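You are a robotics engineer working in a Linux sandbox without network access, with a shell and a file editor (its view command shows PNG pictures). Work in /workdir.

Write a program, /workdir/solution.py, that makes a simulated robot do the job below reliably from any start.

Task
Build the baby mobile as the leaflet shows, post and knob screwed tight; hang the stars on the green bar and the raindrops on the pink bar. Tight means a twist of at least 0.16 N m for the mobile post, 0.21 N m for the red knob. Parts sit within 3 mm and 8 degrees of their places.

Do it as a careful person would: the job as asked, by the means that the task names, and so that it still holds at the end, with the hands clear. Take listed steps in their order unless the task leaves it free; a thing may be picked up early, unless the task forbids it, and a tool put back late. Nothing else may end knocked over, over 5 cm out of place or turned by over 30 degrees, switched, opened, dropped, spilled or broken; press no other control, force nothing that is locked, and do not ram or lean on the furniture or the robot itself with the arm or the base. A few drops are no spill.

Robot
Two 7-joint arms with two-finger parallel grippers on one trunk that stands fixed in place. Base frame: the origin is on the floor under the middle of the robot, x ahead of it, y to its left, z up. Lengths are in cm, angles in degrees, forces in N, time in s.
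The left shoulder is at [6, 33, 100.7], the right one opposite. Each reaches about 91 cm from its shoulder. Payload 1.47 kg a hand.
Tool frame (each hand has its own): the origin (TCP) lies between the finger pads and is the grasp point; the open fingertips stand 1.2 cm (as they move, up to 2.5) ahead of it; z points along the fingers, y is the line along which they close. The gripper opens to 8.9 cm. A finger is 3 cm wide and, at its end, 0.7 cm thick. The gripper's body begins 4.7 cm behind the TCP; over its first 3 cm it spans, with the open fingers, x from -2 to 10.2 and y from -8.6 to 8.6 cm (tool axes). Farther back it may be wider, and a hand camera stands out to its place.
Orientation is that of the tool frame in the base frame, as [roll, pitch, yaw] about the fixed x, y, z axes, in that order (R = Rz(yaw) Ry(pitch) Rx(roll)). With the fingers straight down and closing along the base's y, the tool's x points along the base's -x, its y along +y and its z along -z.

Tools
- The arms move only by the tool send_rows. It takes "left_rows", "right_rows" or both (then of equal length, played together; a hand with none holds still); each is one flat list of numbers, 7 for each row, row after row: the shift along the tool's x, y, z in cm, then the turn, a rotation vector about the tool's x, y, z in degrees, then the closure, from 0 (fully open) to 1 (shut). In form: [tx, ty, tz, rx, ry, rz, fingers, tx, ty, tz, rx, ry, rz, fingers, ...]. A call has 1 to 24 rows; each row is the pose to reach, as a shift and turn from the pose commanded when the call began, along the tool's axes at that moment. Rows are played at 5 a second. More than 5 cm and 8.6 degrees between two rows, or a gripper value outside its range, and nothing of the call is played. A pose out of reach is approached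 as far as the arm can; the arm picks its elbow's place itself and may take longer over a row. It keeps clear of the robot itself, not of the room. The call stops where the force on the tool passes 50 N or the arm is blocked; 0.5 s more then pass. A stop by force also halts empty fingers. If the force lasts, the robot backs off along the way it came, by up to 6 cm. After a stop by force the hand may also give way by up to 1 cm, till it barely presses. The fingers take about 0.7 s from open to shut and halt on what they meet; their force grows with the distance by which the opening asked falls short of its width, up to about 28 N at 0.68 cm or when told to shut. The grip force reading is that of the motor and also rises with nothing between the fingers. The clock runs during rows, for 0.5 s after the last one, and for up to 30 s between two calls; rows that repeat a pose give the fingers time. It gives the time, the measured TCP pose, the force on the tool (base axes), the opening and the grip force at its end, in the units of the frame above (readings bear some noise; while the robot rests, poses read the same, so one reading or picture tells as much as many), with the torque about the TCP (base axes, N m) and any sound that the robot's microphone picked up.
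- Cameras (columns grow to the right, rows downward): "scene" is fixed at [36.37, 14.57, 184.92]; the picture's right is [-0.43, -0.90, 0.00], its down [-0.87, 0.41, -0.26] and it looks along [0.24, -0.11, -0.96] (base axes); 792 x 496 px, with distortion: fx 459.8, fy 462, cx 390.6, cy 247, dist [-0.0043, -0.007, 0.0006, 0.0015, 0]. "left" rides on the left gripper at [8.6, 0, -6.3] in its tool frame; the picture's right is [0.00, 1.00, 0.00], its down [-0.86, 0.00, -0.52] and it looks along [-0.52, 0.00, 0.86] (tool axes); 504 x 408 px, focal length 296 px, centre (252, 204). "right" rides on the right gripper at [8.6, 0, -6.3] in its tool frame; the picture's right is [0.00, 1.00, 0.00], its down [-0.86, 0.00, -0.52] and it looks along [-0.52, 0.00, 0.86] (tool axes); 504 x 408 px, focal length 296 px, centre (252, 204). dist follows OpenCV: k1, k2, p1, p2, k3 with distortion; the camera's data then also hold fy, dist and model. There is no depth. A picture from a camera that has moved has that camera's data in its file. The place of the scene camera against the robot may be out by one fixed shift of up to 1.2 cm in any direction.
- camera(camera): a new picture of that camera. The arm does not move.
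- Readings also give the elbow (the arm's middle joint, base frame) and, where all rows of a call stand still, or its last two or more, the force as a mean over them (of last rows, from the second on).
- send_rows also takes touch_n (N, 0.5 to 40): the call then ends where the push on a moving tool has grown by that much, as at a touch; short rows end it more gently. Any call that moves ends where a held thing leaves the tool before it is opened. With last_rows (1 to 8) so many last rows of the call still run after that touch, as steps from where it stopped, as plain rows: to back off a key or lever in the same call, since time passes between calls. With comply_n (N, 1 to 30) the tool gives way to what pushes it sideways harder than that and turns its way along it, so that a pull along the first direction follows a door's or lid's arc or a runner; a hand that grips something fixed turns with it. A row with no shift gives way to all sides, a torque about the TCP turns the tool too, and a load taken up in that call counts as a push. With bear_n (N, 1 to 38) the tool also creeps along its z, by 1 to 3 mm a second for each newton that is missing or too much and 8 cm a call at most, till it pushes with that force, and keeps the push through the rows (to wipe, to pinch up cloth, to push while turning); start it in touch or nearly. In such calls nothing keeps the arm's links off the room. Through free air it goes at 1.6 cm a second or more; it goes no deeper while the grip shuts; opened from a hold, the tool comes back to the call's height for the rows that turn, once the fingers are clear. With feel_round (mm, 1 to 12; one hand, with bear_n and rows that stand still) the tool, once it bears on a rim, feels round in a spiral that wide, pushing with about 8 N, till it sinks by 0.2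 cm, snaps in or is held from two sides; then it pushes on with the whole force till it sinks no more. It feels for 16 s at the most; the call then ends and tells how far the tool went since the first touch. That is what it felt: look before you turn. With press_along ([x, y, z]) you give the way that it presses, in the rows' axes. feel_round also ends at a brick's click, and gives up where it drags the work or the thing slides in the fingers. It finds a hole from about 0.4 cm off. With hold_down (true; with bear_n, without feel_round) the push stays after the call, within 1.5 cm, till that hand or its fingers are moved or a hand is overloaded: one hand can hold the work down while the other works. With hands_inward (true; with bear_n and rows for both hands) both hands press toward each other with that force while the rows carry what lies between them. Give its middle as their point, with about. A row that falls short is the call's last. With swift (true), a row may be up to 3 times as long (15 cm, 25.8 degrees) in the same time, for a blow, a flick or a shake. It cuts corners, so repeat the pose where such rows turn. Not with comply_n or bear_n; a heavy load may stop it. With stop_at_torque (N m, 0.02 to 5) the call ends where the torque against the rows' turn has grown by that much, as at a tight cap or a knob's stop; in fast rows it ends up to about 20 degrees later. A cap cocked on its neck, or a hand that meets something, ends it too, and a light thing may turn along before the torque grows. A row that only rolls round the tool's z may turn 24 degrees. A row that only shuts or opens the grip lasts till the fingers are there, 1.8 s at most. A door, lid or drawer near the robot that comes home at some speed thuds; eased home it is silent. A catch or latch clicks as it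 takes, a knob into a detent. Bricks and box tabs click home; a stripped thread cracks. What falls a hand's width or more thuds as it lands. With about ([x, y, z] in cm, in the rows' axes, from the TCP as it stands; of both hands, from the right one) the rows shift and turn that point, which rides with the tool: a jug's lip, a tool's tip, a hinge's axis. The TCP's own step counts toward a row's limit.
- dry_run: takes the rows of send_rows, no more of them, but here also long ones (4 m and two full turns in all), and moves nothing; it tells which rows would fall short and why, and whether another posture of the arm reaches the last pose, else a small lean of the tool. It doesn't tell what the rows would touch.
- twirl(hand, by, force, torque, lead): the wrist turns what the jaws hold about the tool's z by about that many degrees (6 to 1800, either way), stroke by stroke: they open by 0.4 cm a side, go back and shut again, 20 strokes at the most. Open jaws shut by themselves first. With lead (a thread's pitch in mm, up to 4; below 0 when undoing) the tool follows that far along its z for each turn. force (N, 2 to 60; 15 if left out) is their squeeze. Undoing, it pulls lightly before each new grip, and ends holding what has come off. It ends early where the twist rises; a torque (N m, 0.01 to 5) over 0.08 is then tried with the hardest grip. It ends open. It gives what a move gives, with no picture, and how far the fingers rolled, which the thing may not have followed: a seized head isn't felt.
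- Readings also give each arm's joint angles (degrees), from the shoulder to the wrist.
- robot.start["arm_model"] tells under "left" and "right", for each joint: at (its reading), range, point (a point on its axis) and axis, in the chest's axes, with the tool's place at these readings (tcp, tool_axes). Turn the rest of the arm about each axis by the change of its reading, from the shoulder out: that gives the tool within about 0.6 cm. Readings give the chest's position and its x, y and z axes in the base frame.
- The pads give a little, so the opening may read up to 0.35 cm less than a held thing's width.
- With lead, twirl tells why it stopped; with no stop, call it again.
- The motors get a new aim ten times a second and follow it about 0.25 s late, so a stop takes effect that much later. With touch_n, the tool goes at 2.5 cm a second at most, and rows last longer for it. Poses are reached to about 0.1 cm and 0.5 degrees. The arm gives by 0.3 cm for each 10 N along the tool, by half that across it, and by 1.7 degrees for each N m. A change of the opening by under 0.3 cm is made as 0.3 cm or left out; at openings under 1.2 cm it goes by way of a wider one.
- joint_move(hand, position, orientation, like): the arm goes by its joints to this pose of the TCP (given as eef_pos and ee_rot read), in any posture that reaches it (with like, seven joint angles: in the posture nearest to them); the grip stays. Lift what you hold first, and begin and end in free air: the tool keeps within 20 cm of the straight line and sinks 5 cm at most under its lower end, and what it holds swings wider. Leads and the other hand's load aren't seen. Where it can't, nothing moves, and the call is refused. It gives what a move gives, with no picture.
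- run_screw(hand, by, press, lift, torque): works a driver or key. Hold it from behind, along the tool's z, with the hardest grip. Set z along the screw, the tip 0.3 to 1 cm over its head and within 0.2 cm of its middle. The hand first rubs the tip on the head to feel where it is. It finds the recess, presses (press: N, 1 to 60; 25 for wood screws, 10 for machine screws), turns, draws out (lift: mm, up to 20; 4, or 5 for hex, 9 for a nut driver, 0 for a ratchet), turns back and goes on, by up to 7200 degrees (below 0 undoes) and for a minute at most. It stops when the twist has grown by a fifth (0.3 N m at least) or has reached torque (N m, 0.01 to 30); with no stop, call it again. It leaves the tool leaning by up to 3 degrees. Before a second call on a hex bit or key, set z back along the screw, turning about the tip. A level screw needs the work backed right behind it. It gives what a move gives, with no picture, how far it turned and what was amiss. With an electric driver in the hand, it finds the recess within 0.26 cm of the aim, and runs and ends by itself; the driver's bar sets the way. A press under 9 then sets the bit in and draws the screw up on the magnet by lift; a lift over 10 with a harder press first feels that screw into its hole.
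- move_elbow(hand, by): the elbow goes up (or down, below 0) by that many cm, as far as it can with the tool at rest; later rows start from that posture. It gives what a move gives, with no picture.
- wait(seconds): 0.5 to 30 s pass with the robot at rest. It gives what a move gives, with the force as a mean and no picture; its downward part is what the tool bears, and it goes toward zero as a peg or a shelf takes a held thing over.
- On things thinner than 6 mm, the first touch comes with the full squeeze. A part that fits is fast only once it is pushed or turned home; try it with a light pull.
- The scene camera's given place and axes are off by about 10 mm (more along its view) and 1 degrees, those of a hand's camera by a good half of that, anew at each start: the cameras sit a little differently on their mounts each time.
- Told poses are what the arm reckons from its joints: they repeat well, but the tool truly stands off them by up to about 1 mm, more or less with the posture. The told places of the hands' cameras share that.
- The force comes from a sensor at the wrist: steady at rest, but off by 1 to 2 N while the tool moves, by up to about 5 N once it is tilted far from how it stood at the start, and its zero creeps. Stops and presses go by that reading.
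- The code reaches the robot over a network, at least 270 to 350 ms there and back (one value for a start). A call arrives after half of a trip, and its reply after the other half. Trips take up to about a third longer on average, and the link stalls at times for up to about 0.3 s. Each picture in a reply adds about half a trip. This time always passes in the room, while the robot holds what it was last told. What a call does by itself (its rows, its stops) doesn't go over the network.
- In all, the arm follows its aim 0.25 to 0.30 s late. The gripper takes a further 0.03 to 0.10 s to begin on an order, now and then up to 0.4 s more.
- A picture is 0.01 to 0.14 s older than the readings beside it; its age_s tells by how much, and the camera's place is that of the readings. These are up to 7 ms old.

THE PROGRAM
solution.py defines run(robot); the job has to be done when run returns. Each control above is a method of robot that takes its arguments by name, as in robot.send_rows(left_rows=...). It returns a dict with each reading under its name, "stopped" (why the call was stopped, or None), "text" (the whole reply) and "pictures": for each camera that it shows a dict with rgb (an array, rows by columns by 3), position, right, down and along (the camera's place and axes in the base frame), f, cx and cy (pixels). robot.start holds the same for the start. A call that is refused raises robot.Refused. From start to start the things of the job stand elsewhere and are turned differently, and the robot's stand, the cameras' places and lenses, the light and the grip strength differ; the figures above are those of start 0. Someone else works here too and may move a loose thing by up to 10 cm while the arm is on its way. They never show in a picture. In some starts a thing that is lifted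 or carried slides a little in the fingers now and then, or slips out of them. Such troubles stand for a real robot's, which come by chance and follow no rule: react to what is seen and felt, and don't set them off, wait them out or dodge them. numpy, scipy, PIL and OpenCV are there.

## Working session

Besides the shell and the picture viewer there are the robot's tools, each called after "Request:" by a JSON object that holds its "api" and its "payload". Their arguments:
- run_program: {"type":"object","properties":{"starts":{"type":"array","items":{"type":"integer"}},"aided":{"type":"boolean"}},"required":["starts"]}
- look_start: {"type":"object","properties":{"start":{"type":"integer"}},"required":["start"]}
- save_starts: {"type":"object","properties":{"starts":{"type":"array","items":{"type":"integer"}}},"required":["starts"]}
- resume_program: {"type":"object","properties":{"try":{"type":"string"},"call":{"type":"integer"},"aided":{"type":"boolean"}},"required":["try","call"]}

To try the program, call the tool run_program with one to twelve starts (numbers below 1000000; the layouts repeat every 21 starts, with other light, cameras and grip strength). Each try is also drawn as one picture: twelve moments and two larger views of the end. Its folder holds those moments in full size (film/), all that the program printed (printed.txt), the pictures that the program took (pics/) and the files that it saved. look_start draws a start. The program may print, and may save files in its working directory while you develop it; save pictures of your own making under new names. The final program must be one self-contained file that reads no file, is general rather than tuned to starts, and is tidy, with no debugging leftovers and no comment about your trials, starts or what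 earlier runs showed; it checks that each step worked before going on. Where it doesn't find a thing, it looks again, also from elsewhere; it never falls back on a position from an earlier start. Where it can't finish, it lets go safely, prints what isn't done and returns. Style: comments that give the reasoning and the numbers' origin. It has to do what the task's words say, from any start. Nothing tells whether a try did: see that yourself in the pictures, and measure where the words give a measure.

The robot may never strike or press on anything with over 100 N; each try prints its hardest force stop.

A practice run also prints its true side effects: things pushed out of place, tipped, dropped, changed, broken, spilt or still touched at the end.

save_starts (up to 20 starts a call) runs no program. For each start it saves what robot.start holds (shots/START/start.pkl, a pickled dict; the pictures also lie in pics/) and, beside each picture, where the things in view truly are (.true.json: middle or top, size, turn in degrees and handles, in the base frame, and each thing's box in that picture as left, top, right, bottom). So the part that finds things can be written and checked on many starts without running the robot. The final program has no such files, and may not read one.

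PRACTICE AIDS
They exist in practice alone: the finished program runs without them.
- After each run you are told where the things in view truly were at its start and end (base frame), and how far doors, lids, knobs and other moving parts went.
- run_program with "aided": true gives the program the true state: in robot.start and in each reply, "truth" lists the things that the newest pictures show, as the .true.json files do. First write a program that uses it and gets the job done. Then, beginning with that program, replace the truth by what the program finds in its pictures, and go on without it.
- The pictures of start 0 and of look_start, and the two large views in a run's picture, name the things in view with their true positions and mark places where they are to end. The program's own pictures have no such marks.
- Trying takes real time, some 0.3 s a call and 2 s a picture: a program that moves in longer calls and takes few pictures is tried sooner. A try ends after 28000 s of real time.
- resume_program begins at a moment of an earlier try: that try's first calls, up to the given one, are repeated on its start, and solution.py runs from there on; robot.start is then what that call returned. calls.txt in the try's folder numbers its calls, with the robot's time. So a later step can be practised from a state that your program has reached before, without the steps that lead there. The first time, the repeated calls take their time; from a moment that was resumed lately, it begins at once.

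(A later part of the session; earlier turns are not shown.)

```bash
cd /workdir; cat m/0_head.py m/1_parts.py m/2_vision.py
```

```text
"""Builds the baby mobile: foot, post, drum, green bar, pink bar, knob, stars, raindrops.

Every part has a solid model. Its outline is fitted to the edges in the pictures, on the table,
in the fingers and on the mobile. A small planner chooses arm, grip and path from those poses.
Each step looks, acts and checks; one that did not work is begun again from a fresh look.

Units are cm, degrees, N and N m. A pose is a 4 x 4 matrix; most functions also take stacks.
"""
import contextlib
import copy
import functools
import itertools
from collections import namedtuple

import cv2
import numpy as np
from scipy.spatial import ConvexHull, cKDTree
from scipy.spatial.transform import Rotation

TABLE = 74.0  # height of the table top
X, Y, Z = np.eye(3)


class Trouble(Exception):
    """An attempt did not work; its step may be begun again from a fresh look."""


# ---------------------------------------------------------------- geometry

def norm(v):
    return np.linalg.norm(v, axis=-1)


def unit(v):
    return v / np.maximum(norm(v), 1e-9)[..., None]


def ramp(value, zero, one):
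    return np.clip((value - zero) / (one - zero), 0, 1)


def wrap(angle, period=360):
    return (angle + period / 2) % period - period / 2


def shift(offset):
    offset = np.asarray(offset, float)
    pose = np.tile(np.eye(4), offset.shape[:-1] + (1, 1))
    pose[..., :3, 3] = offset
    return pose


def turn(rotation_vector):
    vector = np.asarray(rotation_vector, float)
    pose = shift(np.zeros_like(vector))
    pose[..., :3, :3] = Rotation.from_rotvec(vector, degrees=True).as_matrix()
    return pose


def turns(axis, angles):
    return turn(np.outer(angles, axis))


def swing(pose, point, rotation_vector):
    """The pose after a turn about a point, both in the outer frame."""
    return shift(point) @ turn(rotation_vector) @ shift(-point) @ pose


def frame(z, x, origin=(0, 0, 0)):
    z = unit(np.asarray(z, float))
    y = unit(np.cross(z, x))
    pose = shift(origin)
    pose[:3, :3] = np.column_stack([np.cross(y, z), y, z])
    return pose


def place(pose):
    return pose[..., :3, 3]


def rotation_vector(pose):
    return Rotation.from_matrix(pose[..., :3, :3]).as_rotvec(degrees=True)


def carry(pose, points):
    """Points of the pose's own frame, in the outer frame."""
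    return points @ np.swapaxes(pose[..., :3, :3], -1, -2) + place(pose)[..., None, :]


def heading(v):
    return np.degrees(np.arctan2(v[..., 1], v[..., 0]))


def toward(angle):
    return np.array([np.cos(np.radians(angle)), np.sin(np.radians(angle)), 0])


def angle_between(a, b):
    return np.degrees(np.arccos(np.clip(np.sum(unit(a) * unit(b), -1), -1, 1)))


def thin(points, cell):
    """Indices of one point for each grid cell."""
    return np.unique(np.floor(points / cell).astype(int), axis=0, return_index=True)[1]


def grid(reach, cell):
    """Points of a level square grid round the origin."""
    steps = np.arange(-reach, reach, cell)
    return np.stack(np.meshgrid(steps, steps, [0.0]), -1).reshape(-1, 3)


def level_distance(a, b):
    return norm((a - b)[..., :2])


inverse = np.linalg.inv


def alike(a, b, distance, angle):
    return norm(place(a) - place(b)) < distance and norm(rotation_vector(a @ inverse(b))) < angle


# ---------------------------------------------------------------- solid models

class Piece:
    """A convex solid of one colour, with sample points along its edges and on its faces."""

    def __init__(self, colour, corners):
        corners = np.asarray(corners, float)
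        hull = ConvexHull(corners)
        self.colour, self.corners = colour, corners
        self.centre = corners.mean(0)
        self.radius = norm(corners - self.centre).max()
        self.planes = hull.equations[thin(hull.equations + 5e-5, 1e-4)]
        edges, skin = [], []
        for i, (triangle, neighbours) in enumerate(zip(hull.simplices, hull.neighbors)):
            for k, j in enumerate(neighbours):
                if i < j and hull.equations[i, :3] @ hull.equations[j, :3] < 0.99999:
                    a, b = corners[np.delete(triangle, k)]
                    count = int(norm(b - a) / 0.25) + 1
                    rest = np.r_[unit(b - a), self.centre, hull.equations[i], hull.equations[j]]
                    points = a + np.outer((np.arange(count) + 0.5) / count, b - a)
                    edges.append(np.c_[points, np.tile(rest, (count, 1))])
            a, b, c = corners[triangle]
            u, v = np.meshgrid(*(np.linspace(0, 1, int(norm(side) / 0.5) + 2)
                                 for side in (b - a, c - a)))
            inside = u + v <= 1
            skin.append(a + np.outer(u[inside], b - a) + np.outer(v[inside], c - a))
        self.edges = np.vstack(edges)  # point, direction, piece's centre, the two faces' planes
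        self.skin = np.vstack(skin)


def box(colour, xs, ys, zs):
    return Piece(colour, list(itertools.product(xs, ys, zs)))


def lathe(colour, profile, axis=Z, sides=24):
    """A round piece from (radius, position along the axis) pairs."""
    spokes = carry(turns(axis, np.arange(sides) * 360 / sides), Y[None])[:, 0]
    return Piece(colour, np.vstack([r * spokes + h * axis for r, h in profile]))


def hole(radius, height):
    """The mouth of a hole, drawn as a thin disc on its face."""
    return lathe('hole', [(radius, height - 0.01), (radius, height + 0.01)])


# A place to grip: the pads close along the axis, and the fingertips reach past the point by an
# overlap between least and most. The planner prefers grips of low cost.
Grip = namedtuple('Grip', 'point axis width least most cost')
SAME, SPINS = np.eye(4)[None], turns(Z, range(0, 360, 15))


class Shape:
    """A kind of part.

    rests: turns that lay it on a stable side, those that suit the job better first.
    twins: turns that leave it as it was.
    """

    def __init__(self, colour, pieces, rests=SAME, twins=SAME, grips=()):
        self.colour, self.pieces, self.twins, self.grips = colour, pieces, twins, grips
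        self.corners = np.vstack([p.corners for p in pieces])
        self.centre = (self.corners.min(0) + self.corners.max(0)) / 2
        self.radius = norm(self.corners - self.centre).max()
        self.edges = np.vstack([p.edges for p in pieces])
        self.edge_colours = np.concatenate([[p.colour] * len(p.edges) for p in pieces])
        skin = np.vstack([p.skin for p in pieces])
        self.skin = skin[thin(skin, 0.5)]
        rests = np.array(rests) @ shift(-self.centre)
        self.rests = shift(np.outer(-carry(rests, self.corners)[..., 2].min(1), Z)) @ rests

    def distance(self, points):
        """How far the points are outside it: exact off its faces, a little short off its edges."""
        return np.min([(points @ p.planes[:, :3].T + p.planes[:, 3]).max(-1) for p in self.pieces], 0)

    def plus(self, other, pose, colour=None):
        """This shape with another one added to it."""
        added = [Piece(colour or p.colour, carry(pose, p.corners)) for p in other.pieces]
        return Shape(self.colour, self.pieces + added)

    def rolled(self, pose):
        """The pose, and those that look the same but have another side up, about 30 degrees apart."""
        poses = pose @ self.twins
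        return poses[thin(poses[:, 2, :3] + 0.25, 0.5)]

    def rest_of(self, pose):
        """The number of the rest that is nearest to this pose."""
        ups = (pose @ self.twins)[:, 2, :3]
        return int((ups @ self.rests[:, 2, :3].T).max(0).argmax())


def cross_bar(colour, notch):
    """A bar along x; its half-depth notch is on top (notch = 1) or underneath (-1)."""
    def block(xs, zs):  # with its long edges rounded
        return Piece(colour, [*itertools.product(xs, (-1.2, 1.2), np.multiply(zs, 0.88)),
                              *itertools.product(xs, (-1.12, 1.12), zs)])

    pieces = [block((-1.225, 1.225), (0, -0.8 * notch)), hole(0.55, 0), hole(0.55, -0.8 * notch)]
    bead = [(0.43, 12.53), (0.7, 12.88), (0.71, 13.36), (0.3, 13.8)]
    for end in (-1, 1):
        pieces += [block((1.225 * end, 10 * end), (-0.8, 0.8)), lathe('wood', bead, X * end, 12),
                   lathe('wood', [(0.43, 10), (0.43, 12.6)], X * end, 12)]
    # 3.4 cm off the middle the fingers clear the other bar and leave the hole in view.
    grips = [Grip(X * x, axis, width, -0.1, 0.9, x / 3 - 1) for x in (3.4, 5.8, 8.3)
             for axis, width in ((Y, 2.4), (Z, 1.6))]
    return Shape(colour, pieces, turns(X, (0, 90, 180)), turns(Z, (0, 180)), grips)


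RING = 3.6  # the outer width of an ornament's ring


def ornament(colour, polygons, middle, edge_rests, body_grips=()):
    """An ornament cut from 1.6 cm board: its ring round the z axis, its body toward -x."""
    ring = [[r * toward(b) for r in (1.15, RING / 2) for b in (a, a + 15)] for a in range(0, 360, 15)]
    pieces = [Piece(colour, [corner + z * Z for corner in polygon for z in (-0.8, 0.8)])
              for polygon in ring + polygons]
    rests = [np.eye(4)] + [frame(-toward(a), Z).T for a in edge_rests]
    grips = [Grip(0 * X, toward(90 + a), RING, -0.1, 0.9, abs(a) / 40) for a in range(-45, 46, 15)]
    grips += [Grip(middle, Z, 1.6, 0, 1.2, 1), *body_grips]
    return Shape(colour, pieces, rests, turns(X, (0, 180)), grips)


def star():
    middle = -4.17 * X
    arm = ((0, 0), (1.6, -36), (2.78, -3.5), (2.78, 3.5), (1.6, 36))
    arms = [[middle + r * toward(a + b) for r, b in arm] for a in range(0, 360, 72)]
    # Its points are farther apart than a pad is wide, so the body's edge gives no firm grip.
    return ornament('yellow', arms, middle, (180, 108))


def raindrop():
    middle = -5.45 * X
    outline = [middle + 2.3 * toward(a) for a in range(60, 301, 10)]
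    outline += [-1.65 * X + y * Y for y in (-0.5, 0.5)]
    grips = [Grip(middle, toward(90 + a), 4.6, -0.1, 0.9, 0.8) for a in (-15, 0, 15)]
    return ornament('blue', [outline], middle, (82,), grips)


# Outer sizes are those of the parts; the inner ones were measured in close pictures of them.
FOOT = Shape('wood', [lathe('wood', [(7.5, 0), (7.52, 2.0), (7.2, 2.4)], sides=64),
                      lathe('steel', [(0.4, 2.4), (0.4, 3.7)], sides=12)],
             twins=SPINS, grips=[Grip(3.2 * Z, Y, 0.8, -0.25, 0.55, 0)])
# Lying, the post rests on its base and the end of its shaft. From above, the fingers only reach
# the shaft's last centimetre before the stud meets the palm.
POST = Shape('wood', [lathe('wood', [(2.2, 0), (2.2, 1.7), (1.25, 3.0)], sides=32),
                      lathe('wood', [(1.25, 3.0), (1.25, 17.0)]),
                      lathe('wood', [(0.5, 17.0), (0.5, 21.5)], sides=16),
                      lathe('steel', [(0.37, 21.5), (0.37, 22.8)], sides=12)],
             turns(Y, (0, 93.5)), SPINS,
             [Grip(Z * h, Y, 2.5, 0.35, 1.2, abs(h - 9) / 8) for h in (4.6, 7, 9.5, 12, 14.5)]
             + [Grip(Z * 16.45, Y, 2.5, 0.5, 0.55, 1.5), Grip(Z, Y, 4.4, 0.2, 1.2, 2)])
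DRUM = Shape('white', [lathe('shade', [(2.8, -1.45), (2.8, 1.45)], sides=40),
                       *(lathe('white', [(2.8, z), (2.8, 0.98 * z)], sides=40) for z in (-1.5, 1.5)),
                       hole(0.55, 1.5), hole(0.55, -1.5)],
             turns(Y, (0, 90)), np.vstack([SPINS, turn(180 * Y) @ SPINS]),
             [Grip(0 * Z, Y, 5.6, -0.3, 0.9, 0)])
# The knob also lies still on either of its two bevels.
KNOB = Shape('red', [lathe('red', [(1.06, -1.4), (1.6, -0.82), (1.6, 0.68), (0.89, 1.4)])],
             turns(Y, (0, 90, 180, 47, 134)), SPINS,
             [Grip(0 * Z, Y, 3.2, 0, 0.6, 0), Grip(0 * Z, Z, 2.8, 0.4, 1.0, 1)])
GREEN, PINK, STAR, RAINDROP = cross_bar('green', 1), cross_bar('pink', -1), star(), raindrop()
# The leaflet is a 42 cm sheet that leans back over its base; its lower edge is the x axis.
LEAN = np.tan(np.radians(30))
LEAFLET = Shape('paper', [Piece('paper', [(x, y + (z - 0.3) * LEAN, z) for x in (-21, 21)
                                          for y in (0, 0.1) for z in (0.3, 26.5)]),
                          box('mask', (-21, 21), (0.8, 19.3), (0, 0.1))])

# Where each part belongs in the foot's frame, from stacking their heights. The leaflet shows each
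# ring midway between the bar's end and the bead; its middle hangs 0.72 cm under the peg's axis.
PLAY = 0.72
HUNG = turns(Z, (0, 180, 90, 270)) @ frame(X, Z, (11.26, 0, 23.2 - PLAY))
PLACES = {POST: [shift(2.4 * Z)], DRUM: [shift(20.9 * Z)], GREEN: [shift(23.2 * Z)],
          PINK: [shift(23.2 * Z) @ turn(90 * Z)], KNOB: [shift(25.4 * Z)],
          STAR: HUNG[:2], RAINDROP: HUNG[2:]}
# The room that the mobile takes up, whichever way its bars point.
ENVELOPE = Shape('mask', [lathe('mask', [(radius, low), (radius, high)])
                          for radius, low, high in ((7.5, 0, 2.4), (2.2, 0, 26.8), (13.8, 22.4, 24))])


class Body:
    """A thing and where it is: in the base frame or, while it is held, in its tool's frame."""

    def __init__(self, name, shape, pose=None, holder=None):
        self.name, self.shape, self.pose, self.holder = name, shape, pose, holder
        self.sure = False  # whether a hand's camera has seen it there

    def at(self, pose):
        return Body(self.name, self.shape, pose, self.holder)

    def seen_from(self, view):
        """Its pose in the base frame at the time of that picture."""
        return view.tool @ self.pose if self.holder else self.pose

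    @property
    def middle(self):
        return carry(self.pose, self.shape.centre[None])[0]

    @property
    def height(self):
        """Of its lowest point over the table."""
        return carry(self.pose, self.shape.corners)[:, 2].min() - TABLE

    def laid_flat(self):
        """As it would lie on the table, on the stable side that is nearest to its pose."""
        ups = (self.shape.rests[:, None] @ self.shape.twins)[..., 2, :3].reshape(-1, 3) @ self.pose[:3, :3].T
        up = ups[ups[:, 2].argmax()]
        level = self.at(swing(self.pose, self.middle, unit(np.cross(up, Z)) * angle_between(up, Z)))
        return self.at(shift(-level.height * Z) @ level.pose)


# ---------------------------------------------------------------- the hand's own shape

OPEN = 8.88  # widest opening
PAD = 1.5    # half a finger's width


def fingertip(gap):
    """How far the fingertips stand ahead of the TCP: the linkage draws them back as it opens."""
    return np.interp(gap, (0, 1.3, 2.7, 4.5, 6.2, OPEN), (2.44, 2.51, 2.53, 2.39, 2.1, 1.26))


# Each finger as its camera sees it, from the pad's face and the tip; fitted to many pictures.
# Pieces of the colour 'mask' only hide things.
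FINGERS = [Shape('black', [box('black', (-1.61, 1.61), (side * 0.055, side * 0.67), (-3.0, -0.44)),
                           box('black', (-1.39, 1.39), (side * -0.025, side * 0.055), (-5.5, -0.35)),
                           box('mask', (-1.3, 1.75), (side * 0.055, side * 1.0), (-6.5, -2.3)),
                           box('mask', (-1.0, 2.0), (side * 0.3, side * 4.5), (-8.0, -4.0))])
           for side in (-1, 1)]


def hand_balls(gap):
< truncated lines 354-575 >
...ims=True) + 0.5)
        signal = np.where(np.isin(self.inner, list(HUES))[:, None, None], hues, rgb)
        change = norm(signal[:, 5:-3] - signal[:, 3:-5])
        # The right edge has the part's colour on its inner side only; a hole, on its outer side.
        fits = np.full(change.shape, 0.7)
        for colour in {*self.inner, *self.outer} & {*HUES, 'white', 'paper', 'black'}:
            score = tint(colour, rgb)
            drop = score[:, :-8] - score[:, 8:]
            fits[self.inner == colour] = drop[self.inner == colour]
            mouth = (self.inner == 'hole') & (self.outer == colour)
            fits[mouth] = 0.5 - 0.5 * drop[mouth]
        merit = np.sqrt(change) * (np.maximum(fits, 0) + 0.15)
        best = (merit * (1 - 0.5 * np.linspace(-1, 1, 25) ** 2)).argmax(1)
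        rows = np.arange(len(best))
        window = np.clip(best[:, None] + np.arange(-2, 3), 0, 24)
        weights = change[rows[:, None], window] ** 4 + 1e-12
        offset = ((weights * window).sum(1) / weights.sum(1) - 12) * step
        return local, normals, offset, ramp(merit[rows, best], 0.05, 0.25)


class Fit(namedtuple('Fit', 'body good bad rough')):
    """A fitted body, and how many of its outline points do and do not lie on an edge.

    rough: the mean square of their distances from the edges, each cut off at 1.4 mm.
    """

    @property
    def support(self):
        return self.good / (self.good + self.bad + 5)

    @property
    def worth(self):
        """For comparing fits of one thing: few misses tell more than many hits."""
        return self.good ** 0.5 * self.support ** 3


# How far a pose may well be off: three shifts, and three turns about the body's middle.
FIXED = (1e-4,) * 6
LEVEL = (1, 1, 1e-4, 1e-4, 1e-4, 15)  # on the table, as it lay before
LYING = (1, 1, 0.1, 0.7, 0.7, 15)     # on the table
LEANING = (1.5, 1.5, 1, 12, 12, 15)   # on some other part
GRIPPED = (0.6, 0.1, 0.5, 2, 8, 2)    # between the pads, in the tool's axes
STANDING = (1, 1, 0.1, 0.3, 0.3, 10)  # the mobile
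UPRIGHT = (1, 1, 0.3, 0.3, 0.3, 1)    # a screw on its stud


def fit(bodies, slacks, views, others=(), reaches=(1.2, 0.6, 0.3, 0.15), camera=None):
    """Moves the bodies' outlines onto the edges in the views, by robust least squares.

    Returns a Fit for each body and leaves the given ones as they are. A camera that is given
    has its error fitted too.
    """
    first, bodies = bodies, [body.at(body.pose) for body in bodies]
    slack = np.r_[np.ravel(slacks), (0.6, 0.6, 0.6, 0.7, 0.7, 0.7) if camera else FIXED]
    for reach in reaches:
        outlines = [(k, Outline(view, body, [b for b in (*bodies, *others) if b is not body]))
                    for k, body in enumerate(bodies) for view in views]
        for _ in range(3):
            pairs = [(b.middle - a.middle, b.pose @ inverse(a.pose)) for a, b in zip(first, bodies)]
            error = camera.error if camera else np.eye(4)
            moved = np.concatenate([np.r_[offset, rotation_vector(turned)]
                                    for offset, turned in pairs + [(place(error), error)]])
            matrix, vector = np.diag(slack ** -2.0), -moved / slack ** 2
            good, bad, rough = np.zeros((3, len(bodies)))
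            for k, outline in outlines:
                if not len(outline.edges):
                    continue
                view, body = outline.view, bodies[k]
                local, normals, offset, merit = outline.search(reach)
                scale = view.matrix[0, 0] / np.maximum(local[:, 2], 1)
                pull = np.c_[normals, -np.sum(normals * local[:, :2], 1) / local[:, 2]] * scale[:, None]
                to_camera = inverse(view.pose) @ body.seen_from(view) @ inverse(body.pose)
                lever = local - carry(to_camera, body.middle[None])
                rows = np.zeros((len(local), len(slack)))
                rows[:, 6 * k:6 * k + 3] = pull @ to_camera[:3, :3]
                rows[:, 6 * k + 3:6 * k + 6] = np.radians(np.cross(lever, pull) @ to_camera[:3, :3])
                rows[:, -6:] = -np.c_[pull, np.radians(np.cross(local, pull))]
                # Neighbouring points share their errors, so each counts as if it were 2 px off.
                spread = 0.7 + 0.35 * reach * scale
                weight = merit / (1 + (offset / spread) ** 2) ** 2 / (1.3 + spread) ** 2
                matrix += rows.T @ (rows * weight[:, None])
                vector += rows.T @ (offset * weight)
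                agree = merit * ramp(np.abs(offset) - 0.04 * scale, 2.0, 1.0)
                good[k] += agree.sum()
                bad[k] += (1 - agree).sum()
                rough[k] += np.minimum((offset / scale) ** 2, 0.02).sum()
            steps = np.linalg.solve(matrix, vector).reshape(-1, 6)
            for body, step in zip(bodies, steps):
                body.pose = shift(step[:3]) @ swing(body.pose, body.middle, step[3:])
            if camera:
                camera.error = camera.error @ shift(steps[-1, :3]) @ turn(steps[-1, 3:])
    return [Fit(*values) for values in zip(bodies, good, bad, (rough + 0.02) / (good + bad + 1))]


def refit(body, views, others, reaches=(1.2, 0.6, 0.3, 0.15)):
    """Fits a loose body flat on the table, or on something else if the edges clearly say so."""
    flat = body.laid_flat()
    result, = fit([flat], [LYING], views, others, reaches)
    if result.support < 0.9 and abs(flat.middle[2] - body.middle[2]) > 0.2:
        raised, = fit([body], [LYING], views, others, reaches)
        result = raised if raised.worth > 1.1 * result.worth else result
    if result.support < 0.9 and len(views) > 1:
        leaning, = fit([body], [LEANING], views, others, (2.0, *reaches))
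        if leaning.worth > 1.25 * result.worth and leaning.support > 0.7 and leaning.body.height > -0.25:
            return leaning
    return result


def hole_shown(view, poses):
    """For poses of the knob: up to 1 if the view shows its hole there, down to -1 if it should but fails to.

    Closing the gaps in the red area gives the face as it would look without a hole. The hole is
    50 to 90 % darker than that; a shadow, 35 % at the most.
    """
    mouths = place(poses @ shift(-1.3 * Z))
    lines, red = mouths - place(view.pose), view.rgb[..., 0]

    def disc(diameter):
        radius = int(diameter / 2 * view.matrix[0, 0] / max(norm(lines[0]), 5))
        return cv2.getStructuringElement(cv2.MORPH_ELLIPSE, (2 * radius + 1,) * 2)

    # Squared colours are more saturated, so a face that the light washes out still counts as red.
    face = cv2.morphologyEx(red * tint('red', view.rgb ** 2), cv2.MORPH_CLOSE, disc(1.1))
    dark = ramp(view.sample(cv2.dilate(1 - (red + 0.03) / (face + 0.03), disc(0.4)), mouths), 0.35, 0.5)
    facing = np.sum(unit(lines) * poses[:, :3, 2], 1)
    return (dark * ramp(facing, 0.15, 0.35)
            - (1 - dark) * ramp(facing, 0.35, 0.55) * (view.sample(face, mouths) > 0.1))


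def knob_up(knob, before, views, others):
    """The knob is nearly a ball: its hole narrows the choice, then the least rough outline wins."""
    axis = Z if before is None else before[:3, 2]
    poses = np.vstack([(SPINS if abs(rest[2, 2]) < 0.9 else SAME) @ rest for rest in KNOB.rests])
    poses = shift(knob.middle * (X + Y) + (TABLE + knob.height * (knob.height > 1)) * Z) @ poses
    shown = sum(hole_shown(view, poses) for view in views)
    # The outlines differ by 1 mm, which is under a pixel from more than 30 cm away.
    near = [view for view in views if norm(place(view.pose) - knob.middle) < 30]
    fits = [fit([knob.at(pose)], [(1, 1, 0.3, 0.7, 0.7, 15)], near or views, others, (0.4, 0.2))[0]
            for pose in poses[shown > shown.max() - 0.4]]
    habit = 0.8 if near else 0.1
    return min(fits, key=lambda each: each.rough * (habit if each.body.pose[:3, 2] @ axis > 0.94 else 1))


def way_up(result, before, views, others):
    """Settles which side of a fitted knob or bar is up; their outlines change little as they roll."""
    shape, best = result and result.body.shape, None
    if shape is KNOB:
        best = knob_up(result.body, before, views, others)
    elif shape in (GREEN, PINK) and result.support < 0.9:
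        fits = [fit([result.body.at(pose)], [LEANING], views, others, (0.8, 0.4, 0.15))[0]
                for pose in result.body.pose @ turns(X, range(0, 360, 30))]
        best = max((each for each in fits if each.support > 0.9 and each.worth > 1.25 * result.worth),
                   key=lambda each: each.worth, default=None)
    return refit(best.body, views, others, (0.3, 0.15)) if best else result


# ---------------------------------------------------------------- finding things

def probes(shape, rest):
    """Points on the top of a resting shape, and points on the table around it."""
    skin = carry(rest, np.vstack([0.85 * p.skin + 0.15 * p.centre for p in shape.pieces
                                  if p.colour == shape.colour]))
    inner = skin[skin[:, 2] > 0.3 * skin[:, 2].max()]
    footprint = carry(rest, shape.skin) * (X + Y)
    cell = max(0.7, shape.radius / 8)
    around = grid(shape.radius + 2 * cell, 0.4)
    outer = around[np.abs(cKDTree(footprint).query(around)[0] - 1.3 * cell) < 0.2]
    return inner[thin(inner, cell)], outer[thin(outer, 1.5 * cell)] + 0.5 * Z


def guesses(view, shape, others, spots):
    """(score, pose) for ways the shape may lie on the spots: its colour on it, grey round it."""
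    shown = view.uncovered(others)
    own, grey = tint(shape.colour, view.rgb) * shown, tint('grey', view.rgb) * shown
    if shape.colour == 'wood':  # the parts are brighter than the table, the furniture's legs darker
        own *= ramp(view.rgb.max(-1), 0.2, 1.0)
    spots = spots[thin(spots, max(0.6, shape.radius / 12))]
    found = []
    for rest in shape.rests:
        inner, outer = probes(shape, rest)
        cross = carry(rest, shape.centre[None]) + 0.9 * np.array([X, Y, -X, -Y, 0 * Z])
        ring = carry(SPINS, np.array([(shape.radius + 1.5) * X]))[:, 0]
        # Of a part that lies across the foot, only the ends stand out.
        near = spots[(view.sample(own, spots[:, None] + cross).max(1) > 0.3) | (spots[:, 2] > TABLE)]
        near = near[(view.sample(grey, near[:, None] + ring).mean(1) > 0.12) | (near[:, 2] > TABLE)]
        upright = len(shape.twins) > 2 and abs(rest[2, 2]) > 0.9
        yaws = turns(Z, [0] if upright else np.arange(0, 360, np.clip(100 / shape.radius, 6, 30)))
        scores = np.array([
            view.sample(1.5 * own - 0.5 * shown, near[:, None] + carry(yaw, inner)).mean(1)
            + view.sample(0.5 * grey - own, near[:, None] + carry(yaw, outer)).mean(1) for yaw in yaws])
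        for _ in range(3 if len(near) else 0):
            j, i = np.unravel_index(scores.argmax(), scores.shape)
            found.append((scores[j, i], shift(near[i]) @ yaws[j] @ rest))
            scores[np.ix_(yaws[:, 0, :2] @ yaws[j, 0, :2] > 0, norm(near - near[i]) < shape.radius)] = -1
    return found


def leaflet_guesses(view, shape, others, spots):
    """Its paper is as pale as the robot's arms, so the leaflet is known by its printed pictures."""
    def on_sheet(*rows):  # (height, places across), read off a picture of it
        return np.array([(x, (z - 0.3) * LEAN, z) for z, xs in rows for x in xs])

    printed = on_sheet((19, (-17, -13)), (12.6, (-15, -5, 5, 15)), (9.7, (-15, -5, 5, 15)),
                       (6.3, (-10,)), (4.2, (9, 11)), (2.3, (-10,)))
    blank = on_sheet((2, (-19, -15, -4, 0, 4, 16, 19)), (5.5, (-19, -15, -4, 16, 19)))
    paper, grey = tint('paper', view.rgb) * view.uncovered(others), tint('grey', view.rgb)
    ink = cv2.dilate(tint('ink', view.rgb), np.ones((5, 5), np.uint8))
    spots = spots[thin(spots, 1.0)]
    spots = spots[view.sample(paper, spots + 3 * Z) > 0.2]
    if not len(spots):
        return []
    poses = (shift(spots)[:, None] @ turns(Z, range(-160, -10, 3))).reshape(-1, 4, 4)
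    scores = (view.sample(ink, carry(poses, printed)).mean(1)
              * view.sample(paper * (1 - ink), carry(poses, blank)).mean(1)
              * view.sample(grey, carry(poses, np.outer(range(-18, 19, 6), X) - 2 * Y)).mean(1))
    return [(scores.max() ** (1 / 3), poses[scores.argmax()])]


def locate(body, views, others, spots):
    """The best Fit of the body on any of the spots, or None if it is not in the views."""
    guess = leaflet_guesses if body.shape is LEAFLET else guesses
    found = [each for view in views for each in guess(view, body.shape, others, spots)]
    found.sort(key=lambda each: -each[0])
    best, most, rests = None, 0, []
    reaches = (max(1.2, body.shape.radius / 8), 1.0, 0.5, 0.15)
    for score, pose in found:
        rests.append(body.shape.rest_of(pose))
        if score > max(0.3, 0.6 * found[0][0]) and rests.count(rests[-1]) <= 4:
            result = refit(body.at(pose), views, others, reaches)
            # Some rests differ only in a hole or notch; the usual one wins unless the edges object.
            worth = result.worth * score ** 0.5 * (1 if rests[-1] else 1.1)
            known = any(b.shape is body.shape and norm(b.middle - result.body.middle) < 2 for b in others)
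            if result.support > 0.45 and worth > most and not known:
                best, most = result, worth
    return way_up(best, body.pose, views, others)


def table_sides(view, points):
    """Half-planes (a, b, c), with a x + b y + c < 0 on the table that the points rest on.

    Its top measures 130 x 72 cm. Each pair of sides is tried at every place round the points, and
    only what lies between all the well-marked pairs counts as table.
    """
    rgb = cv2.GaussianBlur(view.rgb, (0, 0), 0.8)

    def pairs(normal, width):
        along, across = points @ normal, points @ np.cross(Z, normal)
        offsets = np.arange(along.max() - width, along.min(), 0.4)
        line = np.outer(np.linspace(across.min(), across.max(), 60), np.cross(Z, normal)) + TABLE * Z
        marks = np.zeros(len(offsets))
        for side, outward in ((offsets, -0.8), (offsets + width, 0.8)) if len(offsets) else ():
            inner, outer, deep = (np.dstack([view.sample(rgb[..., c], line + np.outer(side + step, normal)[:, None])
                                             for c in range(3)]) for step in (-outward, outward, -4 * outward))
            step = norm(inner - outer) - norm(inner - deep)  # the table itself is plain
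            marks += (ramp(step, 0.02, 0.2) * tint('grey', inner) * outer.any(-1)).mean(1)
        return [(mark, [np.r_[-normal[:2], offset], np.r_[normal[:2], -offset - width]])
                for mark, offset in zip(marks, offsets)]

    def well_marked(found):
        best = max(mark for mark, _ in found)
        return np.vstack([sides for mark, sides in found if mark >= 0.9 * best - 0.08])

    long_sides = well_marked([pair for yaw in range(-60, 61) for pair in pairs(toward(yaw), 72)])
    return np.vstack([long_sides, well_marked(pairs(toward(heading(long_sides[1::2].mean(0)) + 90), 130))])
```

```bash
cd /workdir; sed -n 225,283p m/1_parts.py; sed -n 1,175p m/2_vision.py
```

```text
FINGERS = [Shape('black', [box('black', (-1.61, 1.61), (side * 0.055, side * 0.67), (-3.0, -0.44)),
                           box('black', (-1.39, 1.39), (side * -0.025, side * 0.055), (-5.5, -0.35)),
                           box('mask', (-1.3, 1.75), (side * 0.055, side * 1.0), (-6.5, -2.3)),
                           box('mask', (-1.0, 2.0), (side * 0.3, side * 4.5), (-8.0, -4.0))])
           for side in (-1, 1)]


def hand_balls(gap):
    """Balls (x, y, z, radius) in the tool frame that fill the hand at this opening."""
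    tip, balls = fingertip(gap), []
    knuckle = np.array([np.interp(gap, (1.8, OPEN), ends) for ends in ((4.6, 7.2), (-4.7, -6.8))])
    for side in (-1, 1):
        balls += [(x, side * (gap / 2 + y), tip, 0) for x in (-PAD, PAD) for y in (0, 0.7)]
        for xs, depths, r in (((-1.15, 0, 1.15), (0.35, 1.0), 0.35),
                              ((-0.85, 0.85), (1.7, 2.7, 3.7), 0.65)):
            balls += [(x, side * (gap / 2 + r), tip - d, r) for x in xs for d in depths]
        for y, z in np.linspace((gap / 2 + 1.6, tip - 5), knuckle, 3):
            balls.append((0, side * y, z, 1.5))
        balls += [(0, side * 2.8, -7.3, 2.6), (0, side * 1.6, -11.5, 3.8)]
    balls += [(0, 0, -7.3, 2.6), (-4.3, 0, -10.2, 2.5), (9.2, 0, -8.3, 2.1), (6.3, 0, -10.2, 1.5)]
    return np.array(balls + [(0, 0, z, 4.2) for z in (-16, -20, -24)])


class Holds(namedtuple('Holds', 'poses widths prices')):
    """Ways to hold a part: the tool's poses in the part's frame, and the widths between the pads."""

    def where(self, choice):
        return Holds(*(field[choice] for field in self))

    def dearer(self, extra):
        """With these prices added: the cheapest first, and those of infinite price left out."""
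        prices = self.prices + extra
        order = np.argsort(prices)[:np.isfinite(prices).sum()]
        return Holds(self.poses, self.widths, prices).where(order)

    @property
    def count(self):
        return len(self.prices)


@functools.cache
def holds_of(shape):
    """Each grip from every side, at several depths, in the pads' middle or toward their edges."""
    around = (turns(Y, range(0, 360, 15))[:, None] @ turns(Z, (0, 180))).reshape(-1, 4, 4)
    found = []
    for grip in shape.grips:
        facing = X if grip.axis @ Z else Z
        base = frame(facing, np.cross(grip.axis, facing), grip.point)
        balls = hand_balls(grip.width + 0.6)
        for overlap in np.arange(grip.most, grip.least - 0.01, -0.2):
            for aside in (0, -0.8, 0.8):
                poses = base @ around @ shift((aside, 0, overlap - fingertip(grip.width)))
                poses = poses[(shape.distance(carry(poses, balls[:, :3])) - balls[:, 3]).min(1) > 0.19]
                # A part's origin is its hole, which the camera should see.
                hidden = ramp(-place(inverse(poses))[:, 0], 1, 3)
                prices = grip.cost + 2 * (grip.most - overlap) + 0.8 * abs(aside) + hidden
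                found += [(twin @ poses, np.full(len(poses), grip.width), prices) for twin in shape.twins]
    holds = Holds(*map(np.concatenate, zip(*found)))
    return holds.where(thin(holds.poses.reshape(-1, 16) + 0.0123, 0.05))


# ---------------------------------------------------------------- pictures

# Hue (middle, half-width) and the saturation at which a colour starts and is sure, once the table
# has been balanced to grey. Pink is washed out to pale lilac where the light glances off it.
HUES = {'wood': (34, 13, 0.22, 0.38), 'yellow': (50, 9, 0.30, 0.50), 'green': (120, 30, 0.15, 0.35),
        'blue': (205, 20, 0.22, 0.42), 'pink': (325, 26, 0.08, 0.25), 'red': (2, 11, 0.35, 0.58)}


def tint(colour, rgb):
    """How much each pixel looks like that colour, from 0 to 1; the table is (1, 1, 1)."""
    hue, saturation, value = np.moveaxis(cv2.cvtColor(rgb, cv2.COLOR_RGB2HSV), -1, 0)
    if colour in HUES:
        middle, width, faint, sure = HUES[colour]
        return (ramp(np.abs(wrap(hue - middle)), width + 5, width - 3)
                * ramp(saturation, faint, sure) * ramp(value, 0.1, 0.25))
    if colour == 'ink':
        return ramp(saturation, 0.25, 0.45)
    if colour == 'black':
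        return ramp(value, 0.7, 0.3)
    if colour == 'grey':
        return ramp(saturation, 0.2, 0.1) * ramp(value, 0.3, 0.5) * ramp(value, 1.45, 1.25)
    # Upright paper catches less light than the white drum's top.
    return ramp(saturation, 0.3, 0.2) * ramp(value, 1.03, 1.2 if colour == 'paper' else 1.4)


def in_work_area(points, nearest=40, farthest=115, spread=72):
    """Whether points lie in the sector ahead of the robot where its table can be."""
    distance = norm(points[..., :2])
    return (distance > nearest) & (distance < farthest) & (np.abs(heading(points)) < spread)


class Camera:
    """A camera's pose in the frame that carries it: as told, and a correction that is fitted."""

    def __init__(self, picture, carrier=np.eye(4)):
        self.told = inverse(carrier) @ frame(picture['along'], picture['right'], picture['position'])
        self.error = np.eye(4)


class View:
    """One picture, with the pose of the tool that took it and that tool's fingers."""

    def __init__(self, picture, camera, tool=np.eye(4), fingers=()):
        self.camera, self.tool, self.fingers = camera, tool, list(fingers)
        self.matrix = np.array([[picture['f'], 0, picture['cx'] - 0.5],
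                                [0, picture.get('fy', picture['f']), picture['cy'] - 0.5], [0, 0, 1]])
        self.rgb = picture['rgb'].astype(np.float32)
        if 'dist' in picture:
            self.rgb = cv2.undistort(self.rgb, self.matrix, np.asarray(picture['dist']))
        self.size = np.array(self.rgb.shape[1::-1])
        self.rgb /= np.float32(self.table_colour())

    def without_fingers(self):
        view = copy.copy(self)
        view.fingers = []
        return view

    def table_colour(self):
        """The grey table shows this picture's colour cast and exposure."""
        pixels = np.mgrid[:self.size[0]:4, :self.size[1]:4].reshape(2, -1).T
        rays, eye = self.rays(pixels) @ self.pose[:3, :3].T, place(self.pose)
        spots = eye + rays * ((TABLE - eye[2]) / np.minimum(rays[:, 2:], -1e-3))
        on_table = in_work_area(spots, 58, 95, 55)
        colours = self.rgb[pixels[:, 1], pixels[:, 0]][on_table if on_table.mean() > 0.1 else ...]
        colours = np.vstack([colours[colours.min(1) > 45], (128, 128, 128)])
        hues, cast = colours / colours.mean(1, keepdims=True), np.ones(3)
        for spread in (0.25, 0.12, 0.06):
            distance = norm(hues - cast)
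            grey = distance <= max(spread, distance.min())
            cast = np.median(hues[grey], 0)
        return cast * np.median(colours[grey].mean(1))

    @property
    def pose(self):
        return self.tool @ self.camera.told @ self.camera.error

    def pixels(self, local):
        """Pixels of points in the camera's frame; those behind it land outside the picture."""
        scaled = local / np.maximum(local[..., 2:], 1e-3)
        return np.where(local[..., 2:] > 1, (scaled @ self.matrix.T)[..., :2], -1e4)

    def project(self, points):
        return self.pixels(carry(inverse(self.pose), points))

    def rays(self, pixels):
        """Rays in the camera's frame, each of depth 1."""
        return np.c_[pixels, np.ones(len(pixels))] @ inverse(self.matrix).T

    def inside(self, pixels, border=5):
        return ((pixels > border) & (pixels < self.size - 1 - border)).all(-1)

    def sample(self, layer, points):
        """A layer's values at the points' pixels; zero outside the picture."""
        column, row = np.moveaxis(np.clip(self.project(points) + 1.5, 0, self.size + 1).astype(int), -1, 0)
        return np.pad(layer, 1)[row, column]

    def uncovered(self, bodies):
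        """1 for the pixels that show neither these bodies nor the fingers."""
        layer = np.ones(self.rgb.shape[:2], np.float32)
        for body in (*bodies, *self.fingers):
            for piece in body.shape.pieces:
                local = carry(inverse(self.pose) @ body.seen_from(self), piece.corners)
                if local[:, 2].max() > 1.5:
                    pixels = self.pixels(np.maximum(local, (-np.inf, -np.inf, 1.5)))
                    cv2.fillConvexPoly(layer, cv2.convexHull(np.int32(pixels + 0.5)), 0)
        return layer

    def cast(self, pixels, bodies):
        """Depth and colour of the first piece along each pixel's ray."""
        rays = self.rays(pixels)
        depth, colour = np.full(len(rays), np.inf), np.full(len(rays), '', 'U8')
        for body in (*bodies, *self.fingers):
            to_body = inverse(body.seen_from(self)) @ self.pose
            eye, ways = place(to_body), rays @ to_body[:3, :3].T
            lines = unit(ways)

            def passing(solid):
                offset = solid.centre - eye
                return np.flatnonzero(offset @ offset - (lines @ offset) ** 2 < solid.radius ** 2)

            for piece in body.shape.pieces if len(passing(body.shape)) else ():
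                near = passing(piece)
                slope = ways[near] @ piece.planes[:, :3].T + 1e-12
                reach = -(piece.planes[:, :3] @ eye + piece.planes[:, 3]) / slope
                enter = np.where(slope < 0, reach, 0).max(1)
                hit = (enter < np.where(slope > 0, reach, np.inf).min(1)) & (enter < depth[near])
                depth[near[hit]], colour[near[hit]] = enter[hit], piece.colour
        return depth, colour


# ---------------------------------------------------------------- fitting outlines to edges

class Outline:
    """Points of a body's outline that a view should show, each with the colours on its two sides."""

    def __init__(self, view, body, others):
        self.view, self.body = view, body
        edges, colours = body.shape.edges, body.shape.edge_colours
        eye = np.r_[place(inverse(body.seen_from(view)) @ view.pose), 1]
        rim = ((edges[:, 9:13] @ eye > 0) != (edges[:, 13:17] @ eye > 0)) & (colours != 'mask')
        self.edges, inner = edges[rim], colours[rim]
        local, pixels, normals = self.projected()
        keep = np.flatnonzero(view.inside(pixels))
        keep = keep[thin(np.c_[pixels[keep], np.round(normals[keep]) * 2.5], 2.5)]
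        depth, outer = view.cast(pixels[keep] + 1.5 * normals[keep], [body, *others])
        shown = (depth > local[keep, 2] - 0.3) & (outer != inner[keep]) & (outer != 'mask')
        self.edges, self.inner, self.outer = self.edges[keep[shown]], inner[keep[shown]], outer[shown]

    def projected(self):
        """The points in the camera's frame, their pixels, and their outward normals in the picture."""
        pose = inverse(self.view.pose) @ self.body.seen_from(self.view)
        local = carry(pose, self.edges[:, :3])
        across = np.cross(local, self.edges[:, 3:6] @ pose[:3, :3].T)
        across *= np.sign(np.sum(across * (local - carry(pose, self.edges[:, 6:9])), 1))[:, None]
        return local, self.view.pixels(local), unit(across[:, :2])

    def search(self, reach):
        """Looks for each point's edge within reach (cm) along its normal.

        Returns the points, normals, offsets in pixels, and how convincing each edge is (0 to 1).
        """
        local, pixels, normals = self.projected()
        step = np.maximum(reach * self.view.matrix[0, 0] / np.maximum(local[:, 2], 1) / 12, 0.5)
        along = np.arange(-16, 17) * step[:, None]
        spots = (pixels[:, None] + along[..., None] * normals[:, None]).astype(np.float32)
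        rgb = cv2.remap(self.view.rgb, spots[..., 0], spots[..., 1], cv2.INTER_LINEAR,
                        borderMode=cv2.BORDER_REPLICATE)
        # Shading darkens a part's side and the table at its foot, so hue tells more than brightness.
        hues = 1.5 * rgb / (rgb.mean(-1, keepdims=True) + 0.5)
        signal = np.where(np.isin(self.inner, list(HUES))[:, None, None], hues, rgb)
        change = norm(signal[:, 5:-3] - signal[:, 3:-5])
        # The right edge has the part's colour on its inner side only; a hole, on its outer side.
        fits = np.full(change.shape, 0.7)
```

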